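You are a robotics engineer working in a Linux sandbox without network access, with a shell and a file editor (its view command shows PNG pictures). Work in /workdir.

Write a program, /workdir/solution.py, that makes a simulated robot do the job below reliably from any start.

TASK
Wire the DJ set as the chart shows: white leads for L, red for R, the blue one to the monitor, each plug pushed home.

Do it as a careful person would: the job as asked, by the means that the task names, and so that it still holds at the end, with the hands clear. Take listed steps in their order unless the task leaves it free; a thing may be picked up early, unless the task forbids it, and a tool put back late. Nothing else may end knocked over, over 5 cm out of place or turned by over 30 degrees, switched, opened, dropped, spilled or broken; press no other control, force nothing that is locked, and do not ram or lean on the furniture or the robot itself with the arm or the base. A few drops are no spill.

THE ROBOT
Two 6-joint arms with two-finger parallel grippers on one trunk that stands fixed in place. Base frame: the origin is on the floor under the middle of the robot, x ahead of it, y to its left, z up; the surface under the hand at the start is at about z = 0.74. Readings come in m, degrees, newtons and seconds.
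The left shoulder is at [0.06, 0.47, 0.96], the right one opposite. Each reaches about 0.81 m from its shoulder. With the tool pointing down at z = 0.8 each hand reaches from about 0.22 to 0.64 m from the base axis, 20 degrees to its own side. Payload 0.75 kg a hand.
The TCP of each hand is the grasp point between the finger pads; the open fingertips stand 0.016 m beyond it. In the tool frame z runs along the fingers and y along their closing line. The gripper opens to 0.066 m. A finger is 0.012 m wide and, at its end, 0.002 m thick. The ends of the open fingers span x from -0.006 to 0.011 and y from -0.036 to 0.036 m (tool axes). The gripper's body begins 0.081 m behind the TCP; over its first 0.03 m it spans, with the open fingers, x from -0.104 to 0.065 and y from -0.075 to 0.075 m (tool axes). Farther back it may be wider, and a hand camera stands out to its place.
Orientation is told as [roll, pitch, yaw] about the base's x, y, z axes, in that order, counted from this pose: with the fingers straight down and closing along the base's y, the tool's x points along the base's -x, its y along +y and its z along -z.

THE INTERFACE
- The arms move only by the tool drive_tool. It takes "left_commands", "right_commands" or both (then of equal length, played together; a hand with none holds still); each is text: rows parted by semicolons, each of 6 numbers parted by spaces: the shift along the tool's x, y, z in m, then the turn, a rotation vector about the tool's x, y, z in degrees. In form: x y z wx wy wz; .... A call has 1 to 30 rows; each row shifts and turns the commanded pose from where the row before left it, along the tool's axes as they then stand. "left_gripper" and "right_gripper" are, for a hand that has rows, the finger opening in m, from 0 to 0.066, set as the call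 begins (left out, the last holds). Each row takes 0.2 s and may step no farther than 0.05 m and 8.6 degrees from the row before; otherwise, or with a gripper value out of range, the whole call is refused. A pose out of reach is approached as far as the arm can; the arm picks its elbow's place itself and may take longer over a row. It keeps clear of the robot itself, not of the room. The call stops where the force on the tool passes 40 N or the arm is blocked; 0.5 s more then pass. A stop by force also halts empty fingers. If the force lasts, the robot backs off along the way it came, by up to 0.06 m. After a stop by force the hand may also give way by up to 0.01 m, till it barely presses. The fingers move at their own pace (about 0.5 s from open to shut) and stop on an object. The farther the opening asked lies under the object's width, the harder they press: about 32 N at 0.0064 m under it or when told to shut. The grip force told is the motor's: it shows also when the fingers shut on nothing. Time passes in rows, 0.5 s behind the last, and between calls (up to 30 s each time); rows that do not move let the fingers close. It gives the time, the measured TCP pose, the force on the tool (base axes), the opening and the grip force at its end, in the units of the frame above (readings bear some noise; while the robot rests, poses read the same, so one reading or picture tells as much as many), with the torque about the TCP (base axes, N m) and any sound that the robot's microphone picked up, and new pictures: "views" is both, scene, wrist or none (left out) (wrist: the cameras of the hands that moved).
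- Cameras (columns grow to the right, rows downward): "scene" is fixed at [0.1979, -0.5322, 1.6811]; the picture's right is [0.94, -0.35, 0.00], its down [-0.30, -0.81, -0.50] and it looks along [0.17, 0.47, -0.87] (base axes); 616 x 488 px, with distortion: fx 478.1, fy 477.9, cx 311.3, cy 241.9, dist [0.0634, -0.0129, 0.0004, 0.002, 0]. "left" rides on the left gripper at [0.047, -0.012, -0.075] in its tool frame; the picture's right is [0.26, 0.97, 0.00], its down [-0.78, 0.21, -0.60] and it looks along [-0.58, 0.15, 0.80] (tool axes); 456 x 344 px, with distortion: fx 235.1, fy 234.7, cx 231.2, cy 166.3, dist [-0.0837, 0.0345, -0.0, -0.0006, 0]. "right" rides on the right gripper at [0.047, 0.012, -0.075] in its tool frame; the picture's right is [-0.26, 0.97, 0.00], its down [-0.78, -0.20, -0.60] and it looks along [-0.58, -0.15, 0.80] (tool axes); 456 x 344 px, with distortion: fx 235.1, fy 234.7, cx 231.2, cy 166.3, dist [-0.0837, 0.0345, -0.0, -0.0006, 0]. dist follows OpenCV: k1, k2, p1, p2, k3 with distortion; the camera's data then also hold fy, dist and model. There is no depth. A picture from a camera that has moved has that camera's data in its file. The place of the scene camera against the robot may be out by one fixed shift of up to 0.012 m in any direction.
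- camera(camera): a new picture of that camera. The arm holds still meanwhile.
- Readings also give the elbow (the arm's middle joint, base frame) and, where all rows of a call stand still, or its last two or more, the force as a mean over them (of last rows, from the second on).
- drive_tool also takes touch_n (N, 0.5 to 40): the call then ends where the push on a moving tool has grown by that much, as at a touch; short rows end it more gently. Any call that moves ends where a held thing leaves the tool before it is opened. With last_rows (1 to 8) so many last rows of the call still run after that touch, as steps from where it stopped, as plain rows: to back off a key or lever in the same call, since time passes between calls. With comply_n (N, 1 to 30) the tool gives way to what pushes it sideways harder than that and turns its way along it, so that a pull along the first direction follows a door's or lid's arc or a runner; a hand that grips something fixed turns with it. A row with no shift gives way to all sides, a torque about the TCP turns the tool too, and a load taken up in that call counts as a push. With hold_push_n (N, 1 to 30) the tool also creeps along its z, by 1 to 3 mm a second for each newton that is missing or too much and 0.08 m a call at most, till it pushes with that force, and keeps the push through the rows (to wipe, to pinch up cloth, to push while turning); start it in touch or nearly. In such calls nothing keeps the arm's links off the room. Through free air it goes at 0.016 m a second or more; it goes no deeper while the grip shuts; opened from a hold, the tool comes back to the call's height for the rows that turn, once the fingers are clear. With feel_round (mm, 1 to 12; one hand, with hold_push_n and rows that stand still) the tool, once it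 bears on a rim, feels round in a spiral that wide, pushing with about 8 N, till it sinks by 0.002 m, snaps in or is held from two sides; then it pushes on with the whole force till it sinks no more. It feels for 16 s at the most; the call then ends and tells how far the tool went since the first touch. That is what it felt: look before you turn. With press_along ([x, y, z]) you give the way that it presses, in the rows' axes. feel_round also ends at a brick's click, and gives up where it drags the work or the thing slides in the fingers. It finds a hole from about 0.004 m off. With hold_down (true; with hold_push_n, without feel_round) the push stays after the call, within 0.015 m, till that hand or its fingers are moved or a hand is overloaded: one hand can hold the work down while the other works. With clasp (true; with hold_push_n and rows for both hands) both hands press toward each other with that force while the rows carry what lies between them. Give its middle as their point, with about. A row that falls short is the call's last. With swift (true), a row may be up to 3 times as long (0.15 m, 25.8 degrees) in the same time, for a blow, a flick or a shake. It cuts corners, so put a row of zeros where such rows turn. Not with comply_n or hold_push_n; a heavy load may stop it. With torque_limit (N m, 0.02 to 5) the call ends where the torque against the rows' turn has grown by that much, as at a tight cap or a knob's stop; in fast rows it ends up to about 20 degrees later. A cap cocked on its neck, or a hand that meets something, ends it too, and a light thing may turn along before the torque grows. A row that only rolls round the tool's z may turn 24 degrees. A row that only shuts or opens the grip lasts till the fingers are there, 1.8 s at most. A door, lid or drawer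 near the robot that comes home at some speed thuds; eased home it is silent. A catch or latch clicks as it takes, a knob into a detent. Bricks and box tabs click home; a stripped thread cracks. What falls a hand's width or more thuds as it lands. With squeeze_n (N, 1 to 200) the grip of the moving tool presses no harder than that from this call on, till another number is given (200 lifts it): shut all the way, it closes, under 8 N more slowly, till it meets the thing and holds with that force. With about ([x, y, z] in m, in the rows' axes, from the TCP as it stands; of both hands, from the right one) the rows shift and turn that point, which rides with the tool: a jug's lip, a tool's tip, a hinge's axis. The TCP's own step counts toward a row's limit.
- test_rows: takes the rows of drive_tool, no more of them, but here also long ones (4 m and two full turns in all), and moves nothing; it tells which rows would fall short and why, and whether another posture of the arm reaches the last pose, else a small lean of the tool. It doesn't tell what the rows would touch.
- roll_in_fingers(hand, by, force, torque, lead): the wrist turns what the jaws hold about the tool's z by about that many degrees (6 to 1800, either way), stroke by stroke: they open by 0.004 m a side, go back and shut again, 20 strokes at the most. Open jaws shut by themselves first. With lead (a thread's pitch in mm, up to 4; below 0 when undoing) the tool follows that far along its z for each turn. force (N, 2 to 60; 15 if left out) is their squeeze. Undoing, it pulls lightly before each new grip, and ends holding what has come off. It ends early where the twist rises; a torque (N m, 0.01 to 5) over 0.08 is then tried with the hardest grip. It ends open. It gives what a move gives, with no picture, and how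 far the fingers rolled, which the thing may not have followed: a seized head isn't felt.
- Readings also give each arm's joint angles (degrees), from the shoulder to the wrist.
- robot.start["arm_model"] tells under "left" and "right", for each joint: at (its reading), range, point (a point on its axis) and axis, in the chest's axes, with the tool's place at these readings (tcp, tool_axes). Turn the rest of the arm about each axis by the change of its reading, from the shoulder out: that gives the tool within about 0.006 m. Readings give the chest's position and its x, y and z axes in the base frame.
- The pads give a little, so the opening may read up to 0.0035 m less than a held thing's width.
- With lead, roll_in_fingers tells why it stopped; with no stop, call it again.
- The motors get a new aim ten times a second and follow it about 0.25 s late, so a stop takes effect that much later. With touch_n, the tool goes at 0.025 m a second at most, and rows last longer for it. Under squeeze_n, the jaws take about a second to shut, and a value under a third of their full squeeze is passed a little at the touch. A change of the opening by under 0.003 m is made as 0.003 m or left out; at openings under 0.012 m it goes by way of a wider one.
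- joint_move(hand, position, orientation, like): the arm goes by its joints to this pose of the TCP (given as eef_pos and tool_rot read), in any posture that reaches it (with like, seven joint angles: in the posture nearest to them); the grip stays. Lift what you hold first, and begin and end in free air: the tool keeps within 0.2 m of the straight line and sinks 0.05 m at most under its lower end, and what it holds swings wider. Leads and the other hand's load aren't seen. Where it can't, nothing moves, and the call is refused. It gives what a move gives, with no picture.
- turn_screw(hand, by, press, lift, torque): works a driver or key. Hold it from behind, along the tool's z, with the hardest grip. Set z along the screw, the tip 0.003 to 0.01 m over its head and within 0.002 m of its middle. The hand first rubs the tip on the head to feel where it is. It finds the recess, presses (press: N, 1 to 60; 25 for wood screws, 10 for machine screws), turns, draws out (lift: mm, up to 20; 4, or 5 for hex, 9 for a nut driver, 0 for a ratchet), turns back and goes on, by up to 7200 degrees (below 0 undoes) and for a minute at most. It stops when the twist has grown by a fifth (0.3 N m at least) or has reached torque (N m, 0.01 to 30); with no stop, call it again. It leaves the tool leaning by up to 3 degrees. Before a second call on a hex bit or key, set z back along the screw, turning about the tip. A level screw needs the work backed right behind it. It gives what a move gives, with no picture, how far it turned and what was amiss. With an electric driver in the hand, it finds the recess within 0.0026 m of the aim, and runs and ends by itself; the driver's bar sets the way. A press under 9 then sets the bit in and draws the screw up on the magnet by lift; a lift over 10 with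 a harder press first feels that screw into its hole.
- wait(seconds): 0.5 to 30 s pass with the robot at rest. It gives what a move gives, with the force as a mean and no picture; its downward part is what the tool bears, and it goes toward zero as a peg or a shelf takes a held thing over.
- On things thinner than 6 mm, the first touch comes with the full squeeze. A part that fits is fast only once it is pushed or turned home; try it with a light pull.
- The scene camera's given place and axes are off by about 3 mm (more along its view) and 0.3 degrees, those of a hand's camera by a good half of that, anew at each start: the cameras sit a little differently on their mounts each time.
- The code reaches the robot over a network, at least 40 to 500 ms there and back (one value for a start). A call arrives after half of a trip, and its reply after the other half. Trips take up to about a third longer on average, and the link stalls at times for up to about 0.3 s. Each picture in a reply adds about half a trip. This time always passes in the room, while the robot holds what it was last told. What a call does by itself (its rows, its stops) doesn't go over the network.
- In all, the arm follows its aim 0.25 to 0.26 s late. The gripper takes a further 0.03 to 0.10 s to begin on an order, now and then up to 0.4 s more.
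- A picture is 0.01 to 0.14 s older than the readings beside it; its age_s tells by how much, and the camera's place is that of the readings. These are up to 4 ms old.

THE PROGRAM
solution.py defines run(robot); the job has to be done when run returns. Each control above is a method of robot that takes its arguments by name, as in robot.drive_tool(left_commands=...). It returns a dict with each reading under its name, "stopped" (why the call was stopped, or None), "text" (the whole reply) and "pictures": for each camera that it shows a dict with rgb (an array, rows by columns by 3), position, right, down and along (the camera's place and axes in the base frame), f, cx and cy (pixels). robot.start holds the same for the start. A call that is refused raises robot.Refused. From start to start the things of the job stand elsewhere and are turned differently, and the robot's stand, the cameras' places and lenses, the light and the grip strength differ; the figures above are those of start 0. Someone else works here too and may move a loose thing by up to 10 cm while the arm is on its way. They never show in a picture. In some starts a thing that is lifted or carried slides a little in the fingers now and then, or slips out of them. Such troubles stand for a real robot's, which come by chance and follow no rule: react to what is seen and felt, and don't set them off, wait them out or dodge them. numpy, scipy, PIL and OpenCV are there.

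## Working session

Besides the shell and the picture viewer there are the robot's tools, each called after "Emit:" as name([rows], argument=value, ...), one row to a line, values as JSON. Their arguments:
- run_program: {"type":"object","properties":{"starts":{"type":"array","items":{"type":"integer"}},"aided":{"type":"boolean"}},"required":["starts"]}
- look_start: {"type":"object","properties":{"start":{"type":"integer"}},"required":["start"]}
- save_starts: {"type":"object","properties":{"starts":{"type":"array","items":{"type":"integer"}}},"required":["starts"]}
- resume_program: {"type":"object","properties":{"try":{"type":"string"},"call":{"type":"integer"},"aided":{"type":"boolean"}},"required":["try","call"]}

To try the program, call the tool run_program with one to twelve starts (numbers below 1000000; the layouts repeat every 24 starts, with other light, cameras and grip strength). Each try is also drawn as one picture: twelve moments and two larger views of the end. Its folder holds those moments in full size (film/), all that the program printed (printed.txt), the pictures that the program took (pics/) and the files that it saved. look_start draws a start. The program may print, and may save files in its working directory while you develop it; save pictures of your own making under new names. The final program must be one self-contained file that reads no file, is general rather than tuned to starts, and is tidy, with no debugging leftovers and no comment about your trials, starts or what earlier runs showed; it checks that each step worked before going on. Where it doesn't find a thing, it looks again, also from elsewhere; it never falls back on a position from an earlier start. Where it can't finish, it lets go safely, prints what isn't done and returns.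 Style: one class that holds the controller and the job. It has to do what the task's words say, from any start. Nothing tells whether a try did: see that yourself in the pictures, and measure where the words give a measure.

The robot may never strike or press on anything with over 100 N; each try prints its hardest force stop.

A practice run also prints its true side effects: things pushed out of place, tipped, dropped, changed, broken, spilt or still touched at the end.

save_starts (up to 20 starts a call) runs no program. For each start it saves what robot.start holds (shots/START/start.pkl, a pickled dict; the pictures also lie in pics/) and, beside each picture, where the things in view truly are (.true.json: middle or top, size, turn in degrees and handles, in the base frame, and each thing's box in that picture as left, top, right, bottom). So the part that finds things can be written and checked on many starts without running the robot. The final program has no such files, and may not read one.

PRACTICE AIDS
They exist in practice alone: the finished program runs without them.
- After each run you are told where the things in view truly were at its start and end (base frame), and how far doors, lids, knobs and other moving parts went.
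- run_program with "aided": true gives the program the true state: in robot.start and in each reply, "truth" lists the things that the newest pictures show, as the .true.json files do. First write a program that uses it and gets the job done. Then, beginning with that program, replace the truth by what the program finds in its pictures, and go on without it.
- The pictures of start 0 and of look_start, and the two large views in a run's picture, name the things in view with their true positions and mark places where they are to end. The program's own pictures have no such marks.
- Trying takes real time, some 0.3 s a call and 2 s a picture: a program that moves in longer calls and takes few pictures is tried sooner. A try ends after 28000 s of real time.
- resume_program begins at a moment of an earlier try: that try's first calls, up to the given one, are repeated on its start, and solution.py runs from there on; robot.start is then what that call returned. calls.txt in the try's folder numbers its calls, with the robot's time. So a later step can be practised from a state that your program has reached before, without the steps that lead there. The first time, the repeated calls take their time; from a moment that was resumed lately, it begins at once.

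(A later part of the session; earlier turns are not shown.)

View /workdir/runs/029_start12/film.png

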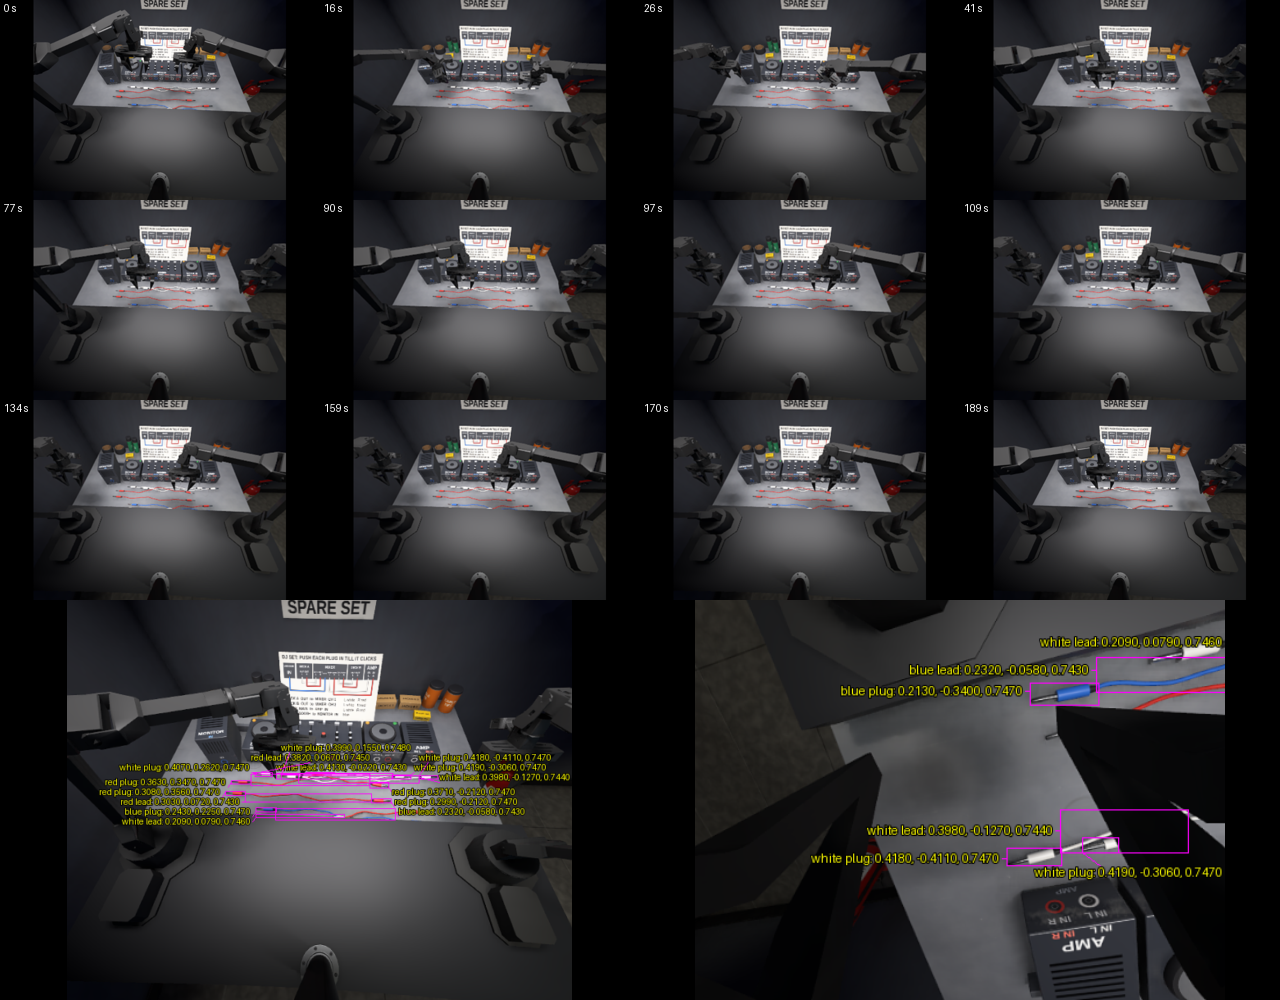

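```bash
cd /workdir/src; wc -l *.py; cat 00_head.py 10_motion.py 15_space.py
```

```text
  165 00_head.py
  204 10_motion.py
  100 15_space.py
  321 20_vision.py
  111 30_calib.py
  178 40_track.py
  211 50_pick.py
  206 60_insert.py
  194 70_job.py
 1690 total
"""Wire a DJ set: seven leads, fourteen plugs, two arms.

The hand cameras find the sockets and the plugs and calibrate the arms on them.  First each lead
is drawn out to the side of its outer device, which shows its other plug and leaves that before
the mixer.  Then the mixer's plugs go in, and last the outer ones, so that no loop falls on a loose
plug.  Each plug is measured in the fingers, lined up by sight and pushed until it snaps home.
Lengths are in m, forces in N, angles in radians unless a name says degrees.
"""
import itertools
from types import SimpleNamespace as Record

import cv2
import numpy as np
from scipy.linalg import block_diag
from scipy.optimize import linear_sum_assignment
from scipy.spatial import ConvexHull
from scipy.spatial.transform import Rotation

SIDES = ("left", "right")
OUTWARD = {"left": 1, "right": -1}
OTHER = {"left": "right", "right": "left"}
COLOURS = ("white", "red", "blue")
BRIGHT, SEEN = 3, 4  # Picture layers after those of the three colours.
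X, Y, Z = np.eye(3)
DEG = np.pi / 180
FINGERS_DOWN = np.diag([-1.0, 1.0, -1.0])

TABLE, TABLE_HALF = 0.74, 0.65
PLATFORM_EDGE, PLATFORM_TOP = 0.185, 0.837  # The plate that carries the arms.
SOCKET_HEIGHT = 0.785
RING_INNER, RING_OUTER = 0.0085, 0.01255
# Places along the row count from the mixer's middle to the left; loose devices may stand askew.
DEVICES = {name: Record(along=along, half=half, top=top, loose=loose) for name, along, half, top, loose in (
    ("monitor", 0.388, 0.055, 0.915, True),
    ("deck A", 0.245, 0.075, 0.826, False),
    ("mixer", 0.0, 0.16, 0.826, False),
    ("deck B", -0.245, 0.075, 0.826, False),
    ("amp", -0.3955, 0.065, 0.826, True))}
SOCKETS = {name: Record(colour=colour, device=device, along=along) for name, colour, device, along in (
    ("MONITOR IN", "blue", "monitor", 0.388),
    ("DECK A OUT L", "white", "deck A", 0.2675),
    ("DECK A OUT R", "red", "deck A", 0.2225),
    ("CH 1 L", "white", "mixer", 0.135),
    ("CH 1 R", "red", "mixer", 0.09),
    ("BOOTH", "blue", "mixer", 0.045),
    ("MAIN L", "white", "mixer", 0.0),
    ("MAIN R", "red", "mixer", -0.045),
    ("CH 2 L", "white", "mixer", -0.09),
    ("CH 2 R", "red", "mixer", -0.135),
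    ("DECK B OUT L", "white", "deck B", -0.2225),
    ("DECK B OUT R", "red", "deck B", -0.2675),
    ("AMP IN L", "white", "amp", -0.373),
    ("AMP IN R", "red", "amp", -0.418))}
# The chart: each lead's outer socket and its socket on the mixer.
CHART = (("DECK A OUT L", "CH 1 L"), ("DECK A OUT R", "CH 1 R"),
         ("DECK B OUT L", "CH 2 L"), ("DECK B OUT R", "CH 2 R"),
         ("AMP IN L", "MAIN L"), ("AMP IN R", "MAIN R"), ("MONITOR IN", "BOOTH"))
MATE = {**dict(CHART), **{inner: outer for outer, inner in CHART}}
GOES = {name: "left" if SOCKETS[outer].along > 0 else "right" for outer, inner in CHART for name in (outer, inner)}
# Which of the leads of its colour a socket gets, counted from the robot, so that neighbours go opposite ways.
LANE = {"MONITOR IN": 0, "DECK A OUT R": 0, "DECK B OUT R": 1, "AMP IN R": 2,
        "DECK B OUT L": 0, "DECK A OUT L": 1, "AMP IN L": 2}
DRAWN = {"left": 0.575, "right": 0.595}  # How far from the mixer's middle an outer plug may lie.

# A plug along its axis, from the middle of its coloured body toward the tip.
CONE_END, BODY_HALF, PIN_TIP = -0.0285, 0.0178, 0.0473
BODY_RADIUS, PIN_RADIUS, CORD_RADIUS = 0.0067, 0.0031, 0.0025
HOME = BODY_HALF - PIN_TIP  # The gap between tip and face when the plug is home.
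LEAD_LENGTH, LEAD_SPAN = 0.565, 0.547  # Between the bodies of a taut lead, and of one lying loose.
HALO = {"white": 0.002, "red": 0.0007, "blue": 0.0004}  # How much nearer than it is a held plug looks.
GRIP_AT, SHOVE_AT = -0.005, -0.029  # Where the pads hold the body, and where they lie behind it.

# Corners of the finger at positive y, from its pad's plane, and the pad's middle, in tool axes.
FINGER = np.array([[10, 0, 17], [10, 3, 17], [-1, 0, 16], [-1, 3, 16], [21, 7, -36], [20, 23, -34],
                   [27, 12, -55], [27, 24, -55], [-32, 9, -55], [-32, 24, -55],
                   [8, 5, -62], [18, 10, -70], [18, 24, -70], [-36, 10, -78], [-36, 24, -78]]) / 1000
PAD = np.array([0.0045, 0.0, 0.011])
# Corners at positive y of the hand's rail, bracket, camera and wrist, in mm.
HAND_PARTS = (
    [(x, y, z) for x, y in ((-24, 76), (24, 76), (-38, 40), (34, 40)) for z in (-81, -112)],
    [(-104, 24, -95), (-62, 24, -112), (-72, 24, -140), (-114, 24, -123)],
    [(x, 25, z) for x in (36, 65) for z in (-66, -97)],
    [(x, 35, z) for x in (-35, 35) for z in (-112, -230)])

# Joints from the shoulder out: stiffness (N m / rad), play from friction, sag, limits.
STIFFNESS = np.array([2.1, 4.5, 5.7, 2.0, 3.4, 2.0]) / DEG
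PLAY = np.array([0.17, 0.95, 0.5, 0.25, 0.25, 0.22]) * DEG
SAG = np.array([0.0, -0.8, -0.2, 0.0, 0.0, 0.0]) * DEG
LOWEST = np.array([-110, -90, 34, -130, 10, -172]) * DEG
HIGHEST = np.array([110, 69, 170, 130, 125, 172]) * DEG

# Poses of the left hand for looking (x, y, z, heading and tilt in degrees); the right one mirrors them.
CALIBRATION_TOUR = ((0.33, 0.12, 0.92, 0, 20), (0.36, 0.17, 0.9, 40, 20), (0.35, 0.25, 0.92, -70, 15),
                    (0.33, 0.28, 0.92, 0, 15), (0.33, 0.44, 0.95, 0, 5), (0.33, 0.33, 0.92, 80, 15))
SURVEYS = (((0.23, 0.46, 1.0, 0, -18), (0.23, 0.28, 1.0, 0, -18), (0.23, 0.1, 1.0, 0, -18)),
           ((0.33, 0.5, 0.98, 0, -22), (0.33, 0.34, 0.98, 0, -22), (0.33, 0.18, 0.98, 0, -22),
            (0.3, 0.04, 0.98, -20, -15)),
           ((0.33, 0.45, 0.96, -80, -10), (0.35, 0.3, 0.94, -80, -5), (0.33, 0.15, 0.94, -80, 0),
            (0.3, 0.12, 0.94, 70, -5)))


def unit(v):
    return v / np.linalg.norm(v, axis=-1, keepdims=True)


def norm(v):
    return np.linalg.norm(v, axis=-1)


def turn(vector):
    """The rotation matrix of a rotation vector."""
    return cv2.Rodrigues(np.asarray(vector, float))[0]


def turn_of(matrix):
    """The rotation vector of a rotation matrix."""
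    return Rotation.from_matrix(matrix).as_rotvec()


def level(heading):
    """The level unit vector with this heading."""
    return np.array([np.cos(heading), np.sin(heading), 0.0])


def heading_of(v):
    return np.arctan2(v[1], v[0])


def attitude(heading, tilt, roll=0.0):
    """Tool axes over a level plug: fingers tilted toward its tip, then rolled round it."""
    return turn(Z * heading) @ turn(X * roll) @ turn(-Y * tilt) @ FINGERS_DOWN


def lattice(xs, ys, zs):
    return np.stack(np.meshgrid(xs, ys, zs, indexing="ij"), -1)


def wireframe(corners):
    """Points along the edges of the convex hull of these corners."""
    edges = {pair for face in ConvexHull(corners).simplices for pair in itertools.combinations(sorted(face), 2)}
    return np.vstack([np.linspace(corners[a], corners[b], int(norm(corners[a] - corners[b]) / 0.008) + 2)
                      for a, b in sorted(edges)])


class Wiring:
    """The controller of both arms and the job."""

    def __init__(self, robot):
        self.robot = robot
        self.reply = robot.start
        self.arms = {side: self.build_arm(side) for side in SIDES}
        for side in SIDES:
            self.arms[side].command = self.joints(side)
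        self.finger_shape = wireframe(FINGER)
        self.hand_shape = np.vstack([wireframe(np.vstack([part, np.multiply(part, [1, -1, 1])]) / 1000)
                                     for part in HAND_PARTS])
        self.devices = {}
        self.state = dict.fromkeys(SOCKETS, "empty")  # Then "in", "home" and at last "checked".
        self.checks = dict.fromkeys(SOCKETS, 0)
        self.plugs = {name: Record(socket=name, colour=socket.colour, centre=None, axis=None, seen=False, sought=False,
                                   laid=False, caught=None, tries=0, draws=0, balks=0, misgrips=0, tugs=0, shifts=0)
                      for name, socket in SOCKETS.items()}
        self.overview, self.surveyed = [], False
        self.snapped = False

    # ---- Kinematics ----

    def build_arm(self, side):
        model = self.robot.start["arm_model"][side]
        used = [0, 1, 3, 4, 5, 6]
        chest = np.array(self.robot.start["chest position"])
        q = np.radians(model["at"])[used]
        points, axes = np.array(model["point"])[used] + chest, np.array(model["axis"])[used]
        shoulder, elbow, wrist = points[1], points[2], points[4]
        tool = Rotation.from_matrix(np.array(model["tool_axes"]).T).as_matrix()
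        signs = np.sign([axes[0, 2], 1, 1, axes[3] @ (wrist - elbow), 1, axes[5] @ tool[:, 2]])
        frames = self.frames(q * signs)
        picture = self.robot.start["pictures"][side]
        place, rotation = self.read_pose(side)
        camera = rotation.T @ np.column_stack([picture[k] for k in ("right", "down", "along")])
        return Record(
            signs=signs, stops=np.radians(np.add(model["range"], [0.3, -0.3]))[used].T,
            shoulder=shoulder, upper=frames[1].T @ (elbow - shoulder),
            fore=norm(wrist - elbow), hand=tool.T @ (model["tcp"] + chest - wrist),
            flange=frames[5].T @ tool,
            mount=(rotation.T @ (picture["position"] - place), Rotation.from_matrix(camera).as_matrix()),
            offset=np.zeros(6), mount_shift=np.zeros(3), mount_turn=np.zeros(3),
            sag=SAG.copy(), play=PLAY.copy(), command=None, adrift=True, opening=0.066, held=None)

    @staticmethod
    def frames(a):
        """The axes of the links for the signed joint angles a."""
        steps = (Z * a[0], Y * a[1], Y * (a[2] - np.pi / 2), X * a[3], Y * a[4], X * a[5])
        return list(itertools.accumulate(map(turn, steps), np.matmul))

    def forward(self, side, q, jacobian=False):
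        arm = self.arms[side]
        f = self.frames(q * arm.signs)
        elbow = arm.shoulder + f[1] @ arm.upper
        wrist = elbow + f[2][:, 0] * arm.fore
        rotation = f[5] @ arm.flange
        place = wrist + rotation @ arm.hand
        if not jacobian:
            return place, rotation
        axes = np.array([m[:, k] for m, k in zip(f, (2, 1, 1, 0, 1, 0))]) * arm.signs[:, None]
        pivots = np.array([arm.shoulder, arm.shoulder, elbow, wrist, wrist, wrist])
        return np.vstack([np.cross(axes, place - pivots).T, axes.T])

    def inverse(self, side, place, rotation, near=None):
        """Joint angles for a pose, in the posture nearest to near; short of it if out of reach."""
        arm = self.arms[side]
        reach = place - rotation @ arm.hand - arm.shoulder
        upper, span = norm(arm.upper), norm(reach)
        bend = np.arccos(np.clip((span**2 - upper**2 - arm.fore**2) / (2 * upper * arm.fore), -1, 1))
        lean = (np.arctan2(norm(reach[:2]), reach[2])
                - np.arctan2(arm.fore * np.sin(bend), upper + arm.fore * np.cos(bend)))
        kink = np.arctan2(arm.upper[0], arm.upper[2])
        base = [heading_of(reach), lean - kink, bend + kink]
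        m = self.frames(base + [0, 0, 0])[2].T @ rotation @ arm.flange.T
        wrist = np.array([np.arctan2(m[1, 0], -m[2, 0]), np.arccos(np.clip(m[0, 0], -1, 1)),
                          np.arctan2(m[0, 1], m[0, 2])])
        q = np.r_[base, wrist] * arm.signs
        if near is None:
            return q
        flipped = q * [1, 1, 1, 1, -1, 1] + [0, 0, 0, np.pi, 0, np.pi]
        options = [near + (o - near + np.pi) % (2 * np.pi) - np.pi for o in (q, flipped)]
        return min(options, key=lambda o: norm(o - near))

    def read_pose(self, side):
        rotation = Rotation.from_euler("xyz", self.reply[side + "_tool_rot"], degrees=True).as_matrix()
        return np.array(self.reply[side + "_eef_pos"]), rotation @ FINGERS_DOWN

    def joints(self, side):
        near = np.radians(self.reply[side + "_joint angles"])[[0, 1, 3, 4, 5, 6]]
        return self.inverse(side, *self.read_pose(side), near)

    def pose(self, side):
        """The calibrated pose of the tool."""
        return self.forward(side, self.joints(side) + self.arms[side].offset)

    def solve(self, side, place, rotation):
        """The joint readings at which the tool truly has this pose."""
        return self.inverse(side, np.asarray(place, float), rotation) - self.arms[side].offset

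    def margin(self, side, place, rotation):
        """How far the joints stay from their limits and singular postures, in degrees."""
        q = self.solve(side, place, rotation)
        return np.minimum(q - LOWEST, HIGHEST - q).min() / DEG

    # ---- Motion ----

    def route(self, side, goals, step):
        """Joint readings along straight lines of the tool through the goal poses."""
        offset = self.arms[side].offset
        q, path = self.joints(side), []
        for place, rotation in goals:
            goal, begin = self.solve(side, place, rotation), q
            start, end = self.forward(side, begin + offset)[0], self.forward(side, goal + offset)[0]
            count = int(max(norm(end - start) / step, np.abs(goal - begin).max() / (7 * DEG))) + 1
            for share in np.arange(1, count + 1) / count:
                q = begin + (goal - begin) * share
                for _ in range(3):
                    miss = start + (end - start) * share - self.forward(side, q + offset)[0]
                    lever = self.forward(side, q + offset, True)[:3, :3]
                    q = q + np.r_[np.linalg.solve(lever.T @ lever + 1e-4 * np.eye(3), lever.T @ miss), 0, 0, 0]
                path.append(q)
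        return path

    def slack(self, side, q):
        """The joints' sag and play in a posture; those of the shoulder grow with the reach."""
        arm, (place, rotation) = self.arms[side], self.forward(side, q)
        load = np.eye(6)[1] * (norm((place - rotation @ arm.hand - arm.shoulder)[:2]) - 0.35)
        return arm.sag - 4.4 * DEG * load, arm.play + 1.85 * DEG * load

    def lead_ahead(self, side, path):
        """Commands that make the soft joints follow a path, and each joint's last direction."""
        before = self.joints(side)
        sag, play = self.slack(side, before)
        lead = np.clip((self.arms[side].command - before - sag) / play, -1, 1)
        commands, run = [], np.zeros(6)
        for q in path:
            change = q - before
            run = np.where(run * change > 0, run + change, change)
            lead = np.clip(lead + change / (0.03 * DEG), -1, 1)
            sag, play = self.slack(side, q)
            commands.append(q + sag + play * lead)
            before = q
        return commands, run

    def rows(self, side, commands):
        """The commands as (row text, command) pairs, each within the limits of a row."""
        rows, last = [], self.arms[side].command
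        place, rotation = self.forward(side, last)
        waiting = list(np.clip(commands, *self.arms[side].stops))
        while waiting:
            new_place, new_rotation = self.forward(side, waiting[0])
            shift, twist = rotation.T @ (new_place - place), turn_of(rotation.T @ new_rotation) / DEG
            if norm(shift) > 0.049 or norm(twist) > 8.4:
                waiting.insert(0, (last + waiting[0]) / 2)
                continue
            last, place, rotation = waiting.pop(0), new_place, new_rotation
            rows.append((" ".join(f"{v:.6f}" for v in (*shift, *twist)), last))
        return rows

    def send(self, commands, opening=None, look=False, **options):
        """Play joint commands on one or both arms; True if nothing stopped them."""
        rows = {side: self.rows(side, c) for side, c in commands.items()}
        count = max(map(len, rows.values()))
        for side, own in rows.items():
            own += [("0 0 0 0 0 0", own[-1][1])] * (count - len(own))
            if opening is not None:
                self.arms[side].opening = options[side + "_gripper"] = opening
        for first in range(0, count, 30):
            parts = {side: own[first:first + 30] for side, own in rows.items()}
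            texts = {side + "_commands": ";".join(text for text, _ in part) for side, part in parts.items()}
            if look and first + 30 >= count:
                options["views"] = "wrist"
            self.reply = self.robot.drive_tool(**texts, **options)
            self.snapped |= "snap" in str(self.reply.get("heard"))
            for side, part in parts.items():
                rebased = any(words in self.reply["text"] for words in ("measured one", side + " hand out of reach"))
                self.arms[side].command = self.joints(side) if rebased else part[-1][1]
                self.arms[side].adrift |= rebased or bool(self.reply["stopped"])
            if self.reply["stopped"]:
                return False
        return True

    def move(self, goals, step=0.04, **options):
        """Move one or both tools through poses in free air, learning the joints' sag and play."""
        plans = {side: self.lead_ahead(side, self.route(side, poses, step)) for side, poses in goals.items()}
        arrived = self.send({side: plan[0] + plan[0][-1:] for side, plan in plans.items()}, **options)
        for side, (_, run) in plans.items():
            self.check_grip(side)
            if not arrived:
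                raise RuntimeError(self.reply["stopped"])
            arm, q = self.arms[side], self.joints(side)
            (sag, play), sense = self.slack(side, q), np.sign(run) * (np.abs(run) > 0.25 * DEG)
            surprise = arm.command - q - sag - play * sense
            if np.abs(surprise).max() > 5 * DEG:
                arm.command, arm.adrift = q, True
            surprise = np.clip(surprise, -0.6 * DEG, 0.6 * DEG) * np.abs(sense) * (not arm.adrift)
            arm.sag += 0.35 * surprise
            arm.play = np.clip(arm.play + 0.2 * surprise * sense, 0.4 * PLAY, 2.5 * PLAY)

    def feel(self, side, poses, step, **options):
        """Move a tool through poses where it may touch something."""
        commands, _ = self.lead_ahead(side, self.route(side, poses, step))
        if not self.send({side: commands + commands[-1:]}, **options):
            raise RuntimeError(self.reply["stopped"])
        self.check_grip(side)

    def grip(self, side, opening, **options):
        self.send({side: [self.arms[side].command] * 3}, opening, **options)

    def check_grip(self, side):
        if self.arms[side].held and self.reply[side + "_opening"] < 0.004:
            raise RuntimeError("a plug slipped out of the %s hand" % side)

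    def anchor(self, side):
        """Command the present pose outright, since rows only add to what was commanded before."""
        arm = self.arms[side]
        place, rotation = self.forward(side, arm.command)
        angles = Rotation.from_matrix(rotation @ FINGERS_DOWN).as_euler("xyz", degrees=True)
        self.reply = self.robot.joint_move(hand=side, position=place.tolist(), orientation=angles.tolist(),
                                           like=self.reply[side + "_joint angles"])
        arm.adrift = "measured one" in self.reply["text"]
        if arm.adrift:
            arm.command = self.joints(side)

    # ---- Free space ----

    def socket(self, name):
        """The middle of a socket's mouth and the direction into it."""
        socket = SOCKETS[name]
        device = self.devices[socket.device]
        across = level(device.heading + np.pi / 2)
        return device.centre + across * (socket.along - DEVICES[socket.device].along), level(device.heading)

    def obstacles(self):
        """Boxes as origin, heading, low corner and high corner, with heights from the floor."""
        mixer = self.devices["mixer"].centre
        boxes = [(X * PLATFORM_EDGE, 0.0, (-1, -1, PLATFORM_TOP - 0.04), (0, 1, PLATFORM_TOP)),
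                 (mixer, 0.0, (-1, TABLE_HALF, 0), (1, 1, 2)),
                 (mixer, 0.0, (0.04, -0.33, 0), (0.2, 0.33, 0.85))]
        for name, device in self.devices.items():
            half, top = DEVICES[name].half, DEVICES[name].top
            boxes.append((device.centre, device.heading, (0, -half, 0), (0.16, half, top)))
        for name in SOCKETS:
            if self.state[name] != "empty":
                mouth, inward = self.socket(name)
                boxes.append((mouth, heading_of(inward), (-0.05, -BODY_RADIUS, mouth[2] - BODY_RADIUS),
                              (0, BODY_RADIUS, mouth[2] + BODY_RADIUS)))
        return [(origin * [1, 1, 0], turn(Z * heading), np.array(low), np.array(high))
                for origin, heading, low, high in boxes]

    def clearance(self, place, rotation, opening, boxes, load=()):
        """How near the hand and the points of its load come to the boxes, or its body to the table."""
        finger = self.finger_shape + Y * opening / 2
        points = place + np.vstack([self.hand_shape, finger, finger * [1, -1, 1], *load]) @ rotation.T
        nearest = min(points[:len(self.hand_shape), 2].min() - TABLE, 0.03)
        for origin, axes, low, high in boxes:
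            middle = (place - origin) @ axes
            if norm(middle - np.clip(middle, low, high)) < 0.2:
                local = (points - origin) @ axes
                beyond = np.maximum(low - local, local - high)
                nearest = min(nearest, (norm(np.maximum(beyond, 0)) + np.minimum(beyond.max(axis=1), 0)).min())
        return nearest

    def easiest(self, side, options, opening):
        """Of options with a cost and poses, the one that leaves joints and hand most room.

        Its ease is at most 1, and below 0 if it can't be done.
        """
        boxes, best = self.obstacles(), None

        def ease(option, room):
            return room - 2 if room < 0.33 else max(min(room, 1) - option.cost, 0.01 * room)

        for option in options:
            option.room = min(self.margin(side, *pose) for pose in option.poses) / 15
        for option in sorted(options, key=lambda o: -ease(o, o.room)):
            if best and ease(option, option.room) <= best.ease:
                break
            read = self.forward(side, self.solve(side, *option.poses[0]))  # The robot guards its platform by this.
            gap = min(self.clearance(*read, opening, boxes[:1]) - 0.003,
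                      *(self.clearance(*pose, opening, boxes) for pose in option.poses))
            option.side, option.ease = side, ease(option, min(option.room, gap / 0.011))
            if not best or option.ease > best.ease:
                best = option
        return best

    def way(self, side, place, rotation):
        """Poses that lead to this one by way of the lowest height at which nothing is near."""
        arm, boxes, start = self.arms[side], self.obstacles(), self.pose(side)
        load = [arm.held.centre + np.outer(np.linspace(CONE_END, PIN_TIP, 8), arm.held.axis)] if arm.held else []
        opening = 2 * BODY_RADIUS if arm.held else max(arm.opening, 0.04)
        needed = min(self.clearance(*pose, opening, boxes, load) for pose in (start, (place, rotation)))
        for height in np.arange(0.815, 1.02, 0.025):
            poses = [(np.r_[p[:2], height], r) for p, r in (start, (place, rotation)) if p[2] < height]
            poses.append((place, rotation))
            if all(self.clearance(*self.forward(side, q + arm.offset), opening, boxes, load)
                   >= min(0.018, needed - 0.002) for q in self.route(side, poses, 0.025)):
                break
        return poses

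    def station(self, side, x, y, z, heading, tilt):
        """A pose for looking; it shifts with the row of devices, the more the farther out it is."""
        face, middle, _ = self.devices["mixer"].centre if self.devices else np.zeros(3)
        return (np.array([x + 0.7 * max(face - 0.51, 0), y * (OUTWARD[side] + middle / 0.45), z]),
                attitude(heading * DEG * OUTWARD[side], tilt * DEG))

    def viewpoint(self, side, point, short):
        """A pose from which a hand's camera sees a point well, at least this much short of it."""
        shoulder = self.arms[side].shoulder * [1, 1, 0]
        away = point * [1, 1, 0] - shoulder
        reach = np.clip(norm(away) - short, 0.22, 0.47)
        tilt = np.clip(np.arctan2(norm(away) - reach + 0.03, 0.3) - 45 * DEG, -25 * DEG, 15 * DEG)
        return shoulder + unit(away) * reach + Z * 0.97, attitude(heading_of(away), tilt)

    def travel(self, side, place, rotation, **options):
        """Bring a tool to a pose round all obstacles, with the other arm out of the way if that is free."""
        other = OTHER[side]
        rest = self.station(other, *SURVEYS[0][0])
        if norm(self.pose(other)[0] - rest[0]) > 0.03 and not self.arms[other].held:
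            self.move({other: self.way(other, *rest)})
        if self.arms[side].adrift:
            self.anchor(side)
        self.move({side: self.way(side, place, rotation)}, 0.028 if self.arms[side].held else 0.04, **options)
```

```bash
cd /workdir/src; cat 20_vision.py
```

```text
    # ---- Pictures ----

    def view(self, side):
        """The newest picture of a hand camera, as layers: three colours, brightness, visibility."""
        arm, picture = self.arms[side], self.reply["pictures"][side]
        axes = Rotation.from_matrix(np.column_stack([picture[k] for k in ("right", "down", "along")]))
        rotation = axes.as_matrix() @ arm.mount[1].T
        q = self.inverse(side, picture["position"] - rotation @ arm.mount[0], rotation, self.joints(side))
        view = Record(side=side, q=q, dist=picture["dist"], focal=np.array([picture["f"], picture["fy"]]),
                      middle=np.array([picture["cx"], picture["cy"]]))
        self.place_camera(view)
        rgb = picture["rgb"].astype(np.float32)
        lit = rgb[::4, ::4].reshape(-1, 3)
        lit = lit[lit[:, 1] >= np.percentile(lit[:, 1], 60)] + 1
        red, green, blue = cv2.split(rgb / np.median(lit / lit[:, 1:2], axis=0))
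        view.layers = np.dstack([np.minimum(np.minimum(red, green), blue), red - np.maximum(green, blue),
                                 blue - red, np.maximum(np.maximum(red, green), blue), np.ones_like(red)])
        for sense in (1, -1):
            self.hide_finger(view, sense)
        return view

    def hide(self, view, corners):
        """Mark what lies behind the hull of these corners as not seen."""
        seen = np.ascontiguousarray(view.layers[..., SEEN])
        cv2.fillConvexPoly(seen, cv2.convexHull(self.project(view, corners).astype(np.int32)), 0)
        view.layers[..., SEEN] = seen

    def hide_finger(self, view, sense):
        place, rotation = view.tool
        self.hide(view, place + (FINGER + Y * self.reply[view.side + "_opening"] / 2) * [1, sense, 1] @ rotation.T)

    def hide_plug(self, view, centre, axis, bare=True):
        """Mark what lies behind a plug, and behind its pin if that is bare, as not seen."""
        spokes = np.array([turn(axis * k * np.pi / 4) @ unit(np.cross(axis, Z)) for k in range(8)])
        for *ends, radius in ((CONE_END, BODY_HALF, BODY_RADIUS), (BODY_HALF, PIN_TIP, PIN_RADIUS))[:1 + bare]:
            self.hide(view, np.vstack([centre + axis * end + spokes * (radius + 0.0008) for end in ends]))

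    def place_camera(self, view):
        arm = self.arms[view.side]
        place, rotation = view.tool = self.forward(view.side, view.q + arm.offset)
        view.place = place + rotation @ (arm.mount[0] + arm.mount_shift)
        view.axes = rotation @ turn(arm.mount_turn) @ arm.mount[1]

    @staticmethod
    def project(view, points):
        local = (points - view.place).astype(np.float32) @ view.axes.astype(np.float32)
        depth = np.maximum(local[..., 2], 1e-3)
        x, y = np.clip(local[..., 0] / depth, -4, 4), np.clip(local[..., 1] / depth, -4, 4)
        k1, k2, p1, p2 = view.dist[:4]
        square = np.minimum(x * x + y * y, 2.5)
        gain = 1 + square * (k1 + square * k2) + 2 * (p1 * y + p2 * x)
        return np.stack([(x * gain + p2 * square) * view.focal[0] + view.middle[0],
                         (y * gain + p1 * square) * view.focal[1] + view.middle[1]], -1).astype(np.float32)

    def sample(self, view, points):
        """The layers where these points appear; all zero outside the picture."""
        pixels = self.project(view, points).reshape(-1, 2)
        count = len(pixels)
        pixels = np.pad(pixels, ((0, 256 - count % 256), (0, 0))).reshape(-1, 256, 2)
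        values = cv2.remap(view.layers, pixels, None, cv2.INTER_LINEAR).reshape(-1, 5)
        return values[:count].reshape(points.shape[:-1] + (5,))

    def fit_edges(self, views, outline, start, prior, spans):
        """Fit a model's outline to the edges in pictures; its parameters and the share of edges met.

        outline(parameters, eye) gives points, their tangents, the directions in which their layer
        falls, their layers and whether the fall may also be a rise.  prior gives scaled residuals.
        """
        x, steps = np.array(start, float), np.linspace(-1, 1, 25)
        for span in spans:
            planes, weights, visible = [], [], []
            for view in views:
                points, tangents, falls, layers, either = outline(x, view.place)
                across = unit(np.cross(tangents, points - view.place))
                across *= np.sign(np.sum(across * falls, axis=1))[:, None]
                pixel = norm(points - view.place) / view.focal[0]
                reach = np.maximum(span, 2.5 * pixel)
                probes = points[:, None] + (across * reach[:, None])[:, None] * steps[:, None]
                gap = (across * 0.8 * pixel[:, None])[:, None]
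                inner, outer = self.sample(view, probes - gap), self.sample(view, probes + gap)
                index = np.arange(len(points))
                fall = (inner - outer)[index, :, layers]
                fall = np.where(either[:, None], np.abs(fall), fall)
                fall /= (inner + outer)[:, :, BRIGHT].mean(axis=1, keepdims=True) / 2 + 15
                clear = np.minimum(inner, outer)[..., SEEN] > 0.99
                fall *= clear
                best = np.clip(np.argmax(fall * (1 - 0.5 * steps**2), axis=1), 1, len(steps) - 2)
                around = np.abs(steps - steps[best, None]) * reach[:, None] < 1.3 * pixel[:, None]
                peak = np.maximum(fall - 0.6 * fall[index, best, None], 0) * around + 1e-9 * around
                found = points + across * (reach * (peak @ steps) / peak.sum(axis=1))[:, None]
                planes.append(unit(np.cross(tangents, found - view.place)))
                visible.append(clear[:, len(steps) // 2])
                weights.append(np.clip((fall[index, best] - 0.03) / 0.15, 0, 1) * visible[-1])
            weights, visible = np.concatenate(weights), np.concatenate(visible)

            def misses(p):
                return np.concatenate([np.sum(plane * unit(outline(p, view.place)[0] - view.place), axis=1)
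                                       * view.focal[0] for view, plane in zip(views, planes)])

            miss, bias = misses(x), prior(x)
            nudges = np.eye(len(x)) * 1e-5
            slope = np.array([misses(x + n) - miss for n in nudges]).T / 1e-5
            pull = np.array([prior(x + n) - bias for n in nudges]).T / 1e-5
            change = np.zeros(len(x))
            for scale in (4.0, 2.0, 1.0, 0.7, 0.7):
                trust = weights / (1 + ((miss + slope @ change) / scale)**2)**2
                change = -np.linalg.solve((slope.T * trust) @ slope + pull.T @ pull,
                                          (slope.T * trust) @ miss + pull.T @ bias)
            x += change
        met = (np.abs(miss + slope @ change) < 1.0) & (weights > 0.3)
        return x, met.sum() / max(visible.sum(), 0.5 * len(visible))

    # ---- Sockets in pictures ----

    def ring_contrast(self, view, centres, heading=0.0):
        """For each colour, how clearly a socket's ring stands round each of these centres."""
        angles = np.arange(12) * 30 * DEG
        spokes = np.outer(np.cos(angles), level(heading + np.pi / 2)) + np.outer(np.sin(angles), Z)
        inner, ring, outer = (self.sample(view, centres[:, None] + spokes * r) for r in (0.0062, 0.0105, 0.0152))
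        contrast = (ring - np.maximum(inner, outer))[..., :3] / (ring[..., BRIGHT, None] + 15)
        seen = ring[..., SEEN] > 0.99
        contrast = np.sort(np.where(seen[..., None], contrast, 0.1), axis=1)
        return contrast[:, :8].mean(axis=1) * (seen.sum(axis=1) >= 7)[:, None]

    def fit_ring(self, views, colour, centre, heading, spread=(0.05, 0.05, 0.05, 10 * DEG)):
        """The centre and heading of a socket's ring and the share of its edges that were met."""
        angles = np.tile(np.arange(32) * np.pi / 16, 2)
        radii, senses = np.repeat([RING_INNER, RING_OUTER], 32), np.repeat([-1, 1], 32)

        def outline(p, _):
            across = level(p[3] + np.pi / 2)
            spokes = np.outer(np.cos(angles), across) + np.outer(np.sin(angles), Z)
            return (p[:3] + spokes * radii[:, None], np.cross(level(p[3]), spokes), spokes * senses[:, None],
                    np.full(64, COLOURS.index(colour)), np.zeros(64, bool))

        start = np.r_[centre, heading]
        x, share = self.fit_edges(views, outline, start, lambda p: (p - start) / spread, (0.003, 0.002, 0.001))
        return Record(colour=colour, centre=x[:3], heading=x[3], share=share)

    def find_rings(self, view, grid, headings=(0.0,)):
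        """All socket rings that a picture shows near the points of a grid."""
        grid = grid.reshape(-1, 3)
        grid = grid[(norm(grid - view.place) < 0.42) & (unit(grid - view.place)[:, 0] > 0.4)]
        top, hole = self.sample(view, grid + Z * 0.0105), self.sample(view, grid + Z * 0.0062)
        grid = grid[(top - hole)[:, :3].max(axis=1) > 0.1 * (top[:, BRIGHT] + 15)]
        contrast, rings = np.stack([self.ring_contrast(view, grid, h) for h in headings], axis=1), []
        while len(grid) and contrast.max() > 0.1:
            best, heading, colour = np.unravel_index(contrast.argmax(), contrast.shape)
            ring = self.fit_ring([view], COLOURS[colour], grid[best], headings[heading])
            if ring.share > 0.6 and abs(ring.centre[2] - grid[best, 2]) < 0.03:
                rings.append(ring)
            contrast[norm(np.cross(grid - view.place, unit(grid[best] - view.place))) < 0.016] = 0
        return rings

    def foot_heading(self, name, views):
        """The heading of a socket's device, from the line where its dark face stands on the table."""
        socket, headings = SOCKETS[name], np.arange(-45, 46) * DEG
        device = DEVICES[socket.device]
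        line = lattice(np.arange(-10, 11) * 0.001, np.linspace(-0.9, 0.9, 25) * device.half, [0.0])[:, :, 0]
        line[..., 1] += device.along - socket.along
        foot = np.array([line @ turn(Z * h).T for h in headings]) + np.r_[self.socket(name)[0][:2], TABLE]
        score = np.zeros(len(headings))
        for view in views:
            sight = unit(foot - view.place)
            step = unit(Z - sight * sight[..., 2:]) * norm(foot - view.place)[..., None] * 1.2 / view.focal[0]
            table, face = self.sample(view, foot - step), self.sample(view, foot + step)
            fall = (table - face)[..., BRIGHT] / (table[..., BRIGHT] + 15) * (np.minimum(table, face)[..., SEEN] > 0.99)
            score += np.clip(fall, -0.1, 0.35).mean(axis=2).max(axis=1)**3
        return headings[score.argmax()]

    def search(self, name, views, reach, headings):
        """Look for a socket this far round its known place and note where it is; the views that show it."""
        socket, mouth, steps = SOCKETS[name], self.socket(name)[0], np.arange(-reach, reach, 0.002)
        grid = mouth + lattice(steps, steps, [0.0]).reshape(-1, 3)
        for other, twin in SOCKETS.items():
            if other != name and twin.colour == socket.colour:
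                grid = grid[norm(grid - mouth) < 0.9 * norm(grid - self.socket(other)[0])]
        found = [(view, self.seen_at(view, self.sighting(view, ring.centre), mouth[2]), ring.share)
                 for view in views for ring in self.find_rings(view, grid, headings)
                 if ring.colour == socket.colour and abs(ring.centre[2] - mouth[2]) < 0.014]
        if found:
            best = max(found, key=lambda f: f[2] - norm(f[1] - f[0].place) - 2 * norm(f[1] - mouth))[1]
            self.devices[socket.device].centre += best - mouth
        return [view for view, centre, _ in found if norm(centre - best) < 0.012]

    def locate(self, name, views):
        """Find in wide views where a socket's device stands and how it is turned; False if it isn't seen."""
        showing = self.search(name, views, 0.12, np.arange(-3, 4) * 13 * DEG)
        if showing:
            device, mouth = self.devices[SOCKETS[name].device], self.socket(name)[0]
            device.heading = self.foot_heading(name, [view for view in views if norm(view.place - mouth) < 0.42])
            device.centre += mouth - self.socket(name)[0]
        return bool(showing) and self.refine(name, showing, 0.001)

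    def refine(self, name, views, rise=0.004):
        """Fit a socket's ring, which may be this much higher, and note where it is; False if it doesn't fit."""
        mouth, inward = self.socket(name)
        ring = self.fit_ring(views, SOCKETS[name].colour, mouth, heading_of(inward), (0.01, 0.01, rise, 0.001))
        if ring.share > 0.5:
            self.devices[SOCKETS[name].device].centre += ring.centre - mouth
        return ring.share > 0.5

    # ---- Plugs in pictures ----

    @staticmethod
    def plug_outline(centre, axis, eye, colour, bare=True, shaded=False):
        """The outline of a plug for fit_edges, with its pin if that is bare; shaded, white may look dark."""
        side = unit(np.cross(axis, eye - centre))
        top = np.cross(side, axis)
        behind = np.sign((centre - eye) @ axis)
        tint, either, parts = COLOURS.index(colour), shaded and colour == "white", []
        body, cone, pin = (np.linspace(*span) / 1000 for span in ((-15, 15, 11), (-26, -22, 3), (26, 41, 5)))
        for sense in (side, -side):
            edges = ((body, BODY_RADIUS, sense, tint, either),
                     (cone, 0.0028 + 0.16 * (cone - CONE_END), -sense, BRIGHT, False),
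                     (pin, PIN_RADIUS, sense, BRIGHT, True))
            parts += [(np.outer(along, axis) + np.outer(radius, sense), axis, *edge)
                      for along, radius, *edge in edges[:2 + bare]]
        neck = 0.0043 if (centre - axis * BODY_HALF - eye) @ axis > 0 else BODY_RADIUS - 0.0003
        for along, radius, degrees, *edge in (
                (BODY_HALF - 0.0003, behind * (BODY_RADIUS - 0.0003), (-40, -20, 0, 20, 40), axis, tint, either),
                (-BODY_HALF, neck, (-30, -15, 0, 15, 30), -axis, BRIGHT, False),
                (CONE_END, 0.0026, (-25, 0, 25), axis, BRIGHT, False)):
            angles = np.array(degrees) * DEG
            spokes = np.outer(np.cos(angles), top) + np.outer(np.sin(angles), side)
            tangents = side + np.outer(np.tan(angles), -top) * (np.sign(radius) * 0.8)
            parts.append((along * axis + radius * spokes, tangents, *edge))
        ball = (PIN_TIP - PIN_RADIUS) * axis
        ahead = unit(np.cross(eye - centre - ball, side))
        angles = np.array([-40, -20, 0, 20, 40]) * DEG
        spokes = np.outer(np.cos(angles), ahead) + np.outer(np.sin(angles), side)
        parts += [(ball + PIN_RADIUS * spokes, np.cross(spokes, eye - centre - ball), spokes, BRIGHT, True)] * bare
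        points, tangents, falls = (np.vstack([np.broadcast_to(part[k], part[0].shape) for part in parts])
                                   for k in range(3))
        counts = [len(part[0]) for part in parts]
        return (centre + points, tangents, falls, *(np.repeat([part[k] for part in parts], counts) for k in (3, 4)))

    def plug_likeness(self, view, colour, centres, axes):
        """How much the picture looks like a plug of this colour at each of these poses."""
        side = unit(np.cross(axes, view.place - centres))
        top = np.cross(side, axes)
        spots = np.array([(t, s, 0) for t in (-13, -7, 0, 7, 14) for s in (-4.4, 4.4)]
                         + [(t, s, 0) for t in (-13, -4, 4, 13) for s in (-9.3, 9.3)]
                         + [(-22, 0, 3), (-25, 0, 3), (24, 0, 0), (31, 0, 0), (38, 0, 0)]
                         + [(-32, s, 2) for s in (-1.5, 0, 1.5)]) / 1000
        values = self.sample(view, centres[:, None] + spots @ np.stack([axes, side, top], axis=1))
        tint, bright, seen = values[..., COLOURS.index(colour)], values[..., BRIGHT], values[..., SEEN] > 0.99
        body = np.sort(tint[:, :10], axis=1)[:, 1:8].mean(axis=1)
        flank = np.sort(tint[:, 10:18], axis=1)[:, 2:7].mean(axis=1)
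        glow = bright[:, :10].mean(axis=1) + 15
        pin = np.median(tint[:, 20:23], axis=1)
        stands_out = np.minimum(body - flank, body - pin) / glow
        dark_cone = 1 - (bright[:, 18:20].mean(axis=1) + 15) / glow
        cord = (tint[:, 23:].max(axis=1) - np.maximum(pin, tint[:, 18:20].mean(axis=1))) / glow * seen[:, 24]
        likeness = np.minimum(stands_out, 0.35) + 0.3 * stands_out + 0.6 * dark_cone + 0.4 * np.clip(cord, -0.3, 0.5)
        return likeness * (stands_out > 0.08) * seen[:, :10].all(axis=1) * seen[:, 18:21].all(axis=1)

    def fit_plug(self, view, colour, centre, axis, up=Z, spread=(0.02, 0.02, 0.003, 20 * DEG, 4 * DEG), **looks):
        """The pose of a plug near the given one and the share of its edges that were met.

        The spread is that of its shifts along, across and up, of its turn and of its pitch.
        """
        across = unit(np.cross(up, axis))
        frame = np.array([axis, across, np.cross(axis, across)])

        def pose(p):
            return centre + p[:3] @ frame, unit(axis + p[3:] @ frame[1:])

        x, share = self.fit_edges([view], lambda p, eye: self.plug_outline(*pose(p), eye, colour, **looks),
                                  np.zeros(5), lambda p: p / spread, (0.004, 0.002, 0.001))
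        return Record(colour=colour, centre=pose(x)[0], axis=pose(x)[1], share=share,
                      likeness=self.plug_likeness(view, colour, *(v[None] for v in pose(x)))[0])

    def table_map(self, view, grid, strict=False):
        """How strongly each colour stands out on a grid of 1.5 mm; strictly, white has to outshine the lit table."""
        flat = self.sample(view, grid)
        known = (flat[..., SEEN] > 0.99) & (unit(view.place - grid)[..., 2] > 0.4)
        white = np.where(known, flat[..., 0], np.median(flat[..., 0][known]) if known.any() else 0)
        white = cv2.GaussianBlur(white.clip(0, 255).astype(np.uint8), (0, 0), 1.0)
        ground = cv2.morphologyEx(white, cv2.MORPH_OPEN, np.ones((17, 17)))
        flat[..., 0] -= np.maximum(ground, cv2.medianBlur(white, 35)) if strict else ground
        return flat[..., :3] / (flat[..., BRIGHT, None] + 15) * known[..., None]

    def clutter(self, view, grid):
        """How surely a cord or a plug lies on each cell of such a grid, from 0 to 1."""
        return np.clip((self.table_map(view, grid, True).max(axis=2) - 0.13) / 0.1, 0, 1)

    def find_plugs(self, view, colours=COLOURS):
        """All plugs that a picture shows lying on the table."""
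        grid = lattice(np.arange(0.12, 0.62, 0.0015), view.place[1] + np.arange(-0.36, 0.36, 0.0015),
                       [TABLE + BODY_RADIUS])[:, :, 0]
        tints = self.table_map(view, grid)
        for name, device in self.devices.items():
            local = (grid - device.centre) @ turn(Z * device.heading)
            tints[(local[..., 0] > -0.004) & (np.abs(local[..., 1]) < DEVICES[name].half + 0.01)] = 0
        headings, shifts = (g.ravel() for g in np.meshgrid(np.arange(0, 360, 10) * DEG, np.arange(-6, 7) * 0.0025))
        axes, plugs = np.column_stack([np.cos(headings), np.sin(headings), 0 * headings]), []
        for colour in colours:
            thick = cv2.erode(tints[..., COLOURS.index(colour)], cv2.getStructuringElement(cv2.MORPH_ELLIPSE, (7, 7)))
            thick = cv2.GaussianBlur(thick, (0, 0), 1.2)
            for _ in range(30):
                cell = np.unravel_index(thick.argmax(), thick.shape)
                if thick[cell] < (0.08 if colour == "white" else 0.18):
                    break
                thick[norm(grid - grid[cell]) < 0.009] = 0
                centres = grid[cell] + axes * shifts[:, None]
                likeness = self.plug_likeness(view, colour, centres, axes)
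                best = likeness.argmax()
                if likeness[best] < 0.45:
                    continue
                opposite = np.argmax(likeness * (axes @ axes[best] < -0.9))
                fits = [self.fit_plug(view, colour, centres[k], axes[k])
                        for k in {best, opposite} if likeness[k] > likeness[best] - 0.25]
                plug = max(fits, key=lambda fit: fit.share + fit.likeness)
                if plug.share > 0.45 and plug.likeness > 0.45 and not any(
                        norm(plug.centre - p.centre) < 0.01 for p in plugs):
                    plugs.append(plug)
                    offset = grid - plug.centre
                    thick[(np.abs(offset @ plug.axis) < 0.022) & (norm(np.cross(offset, plug.axis)) < 0.007)] = 0
        return plugs
```

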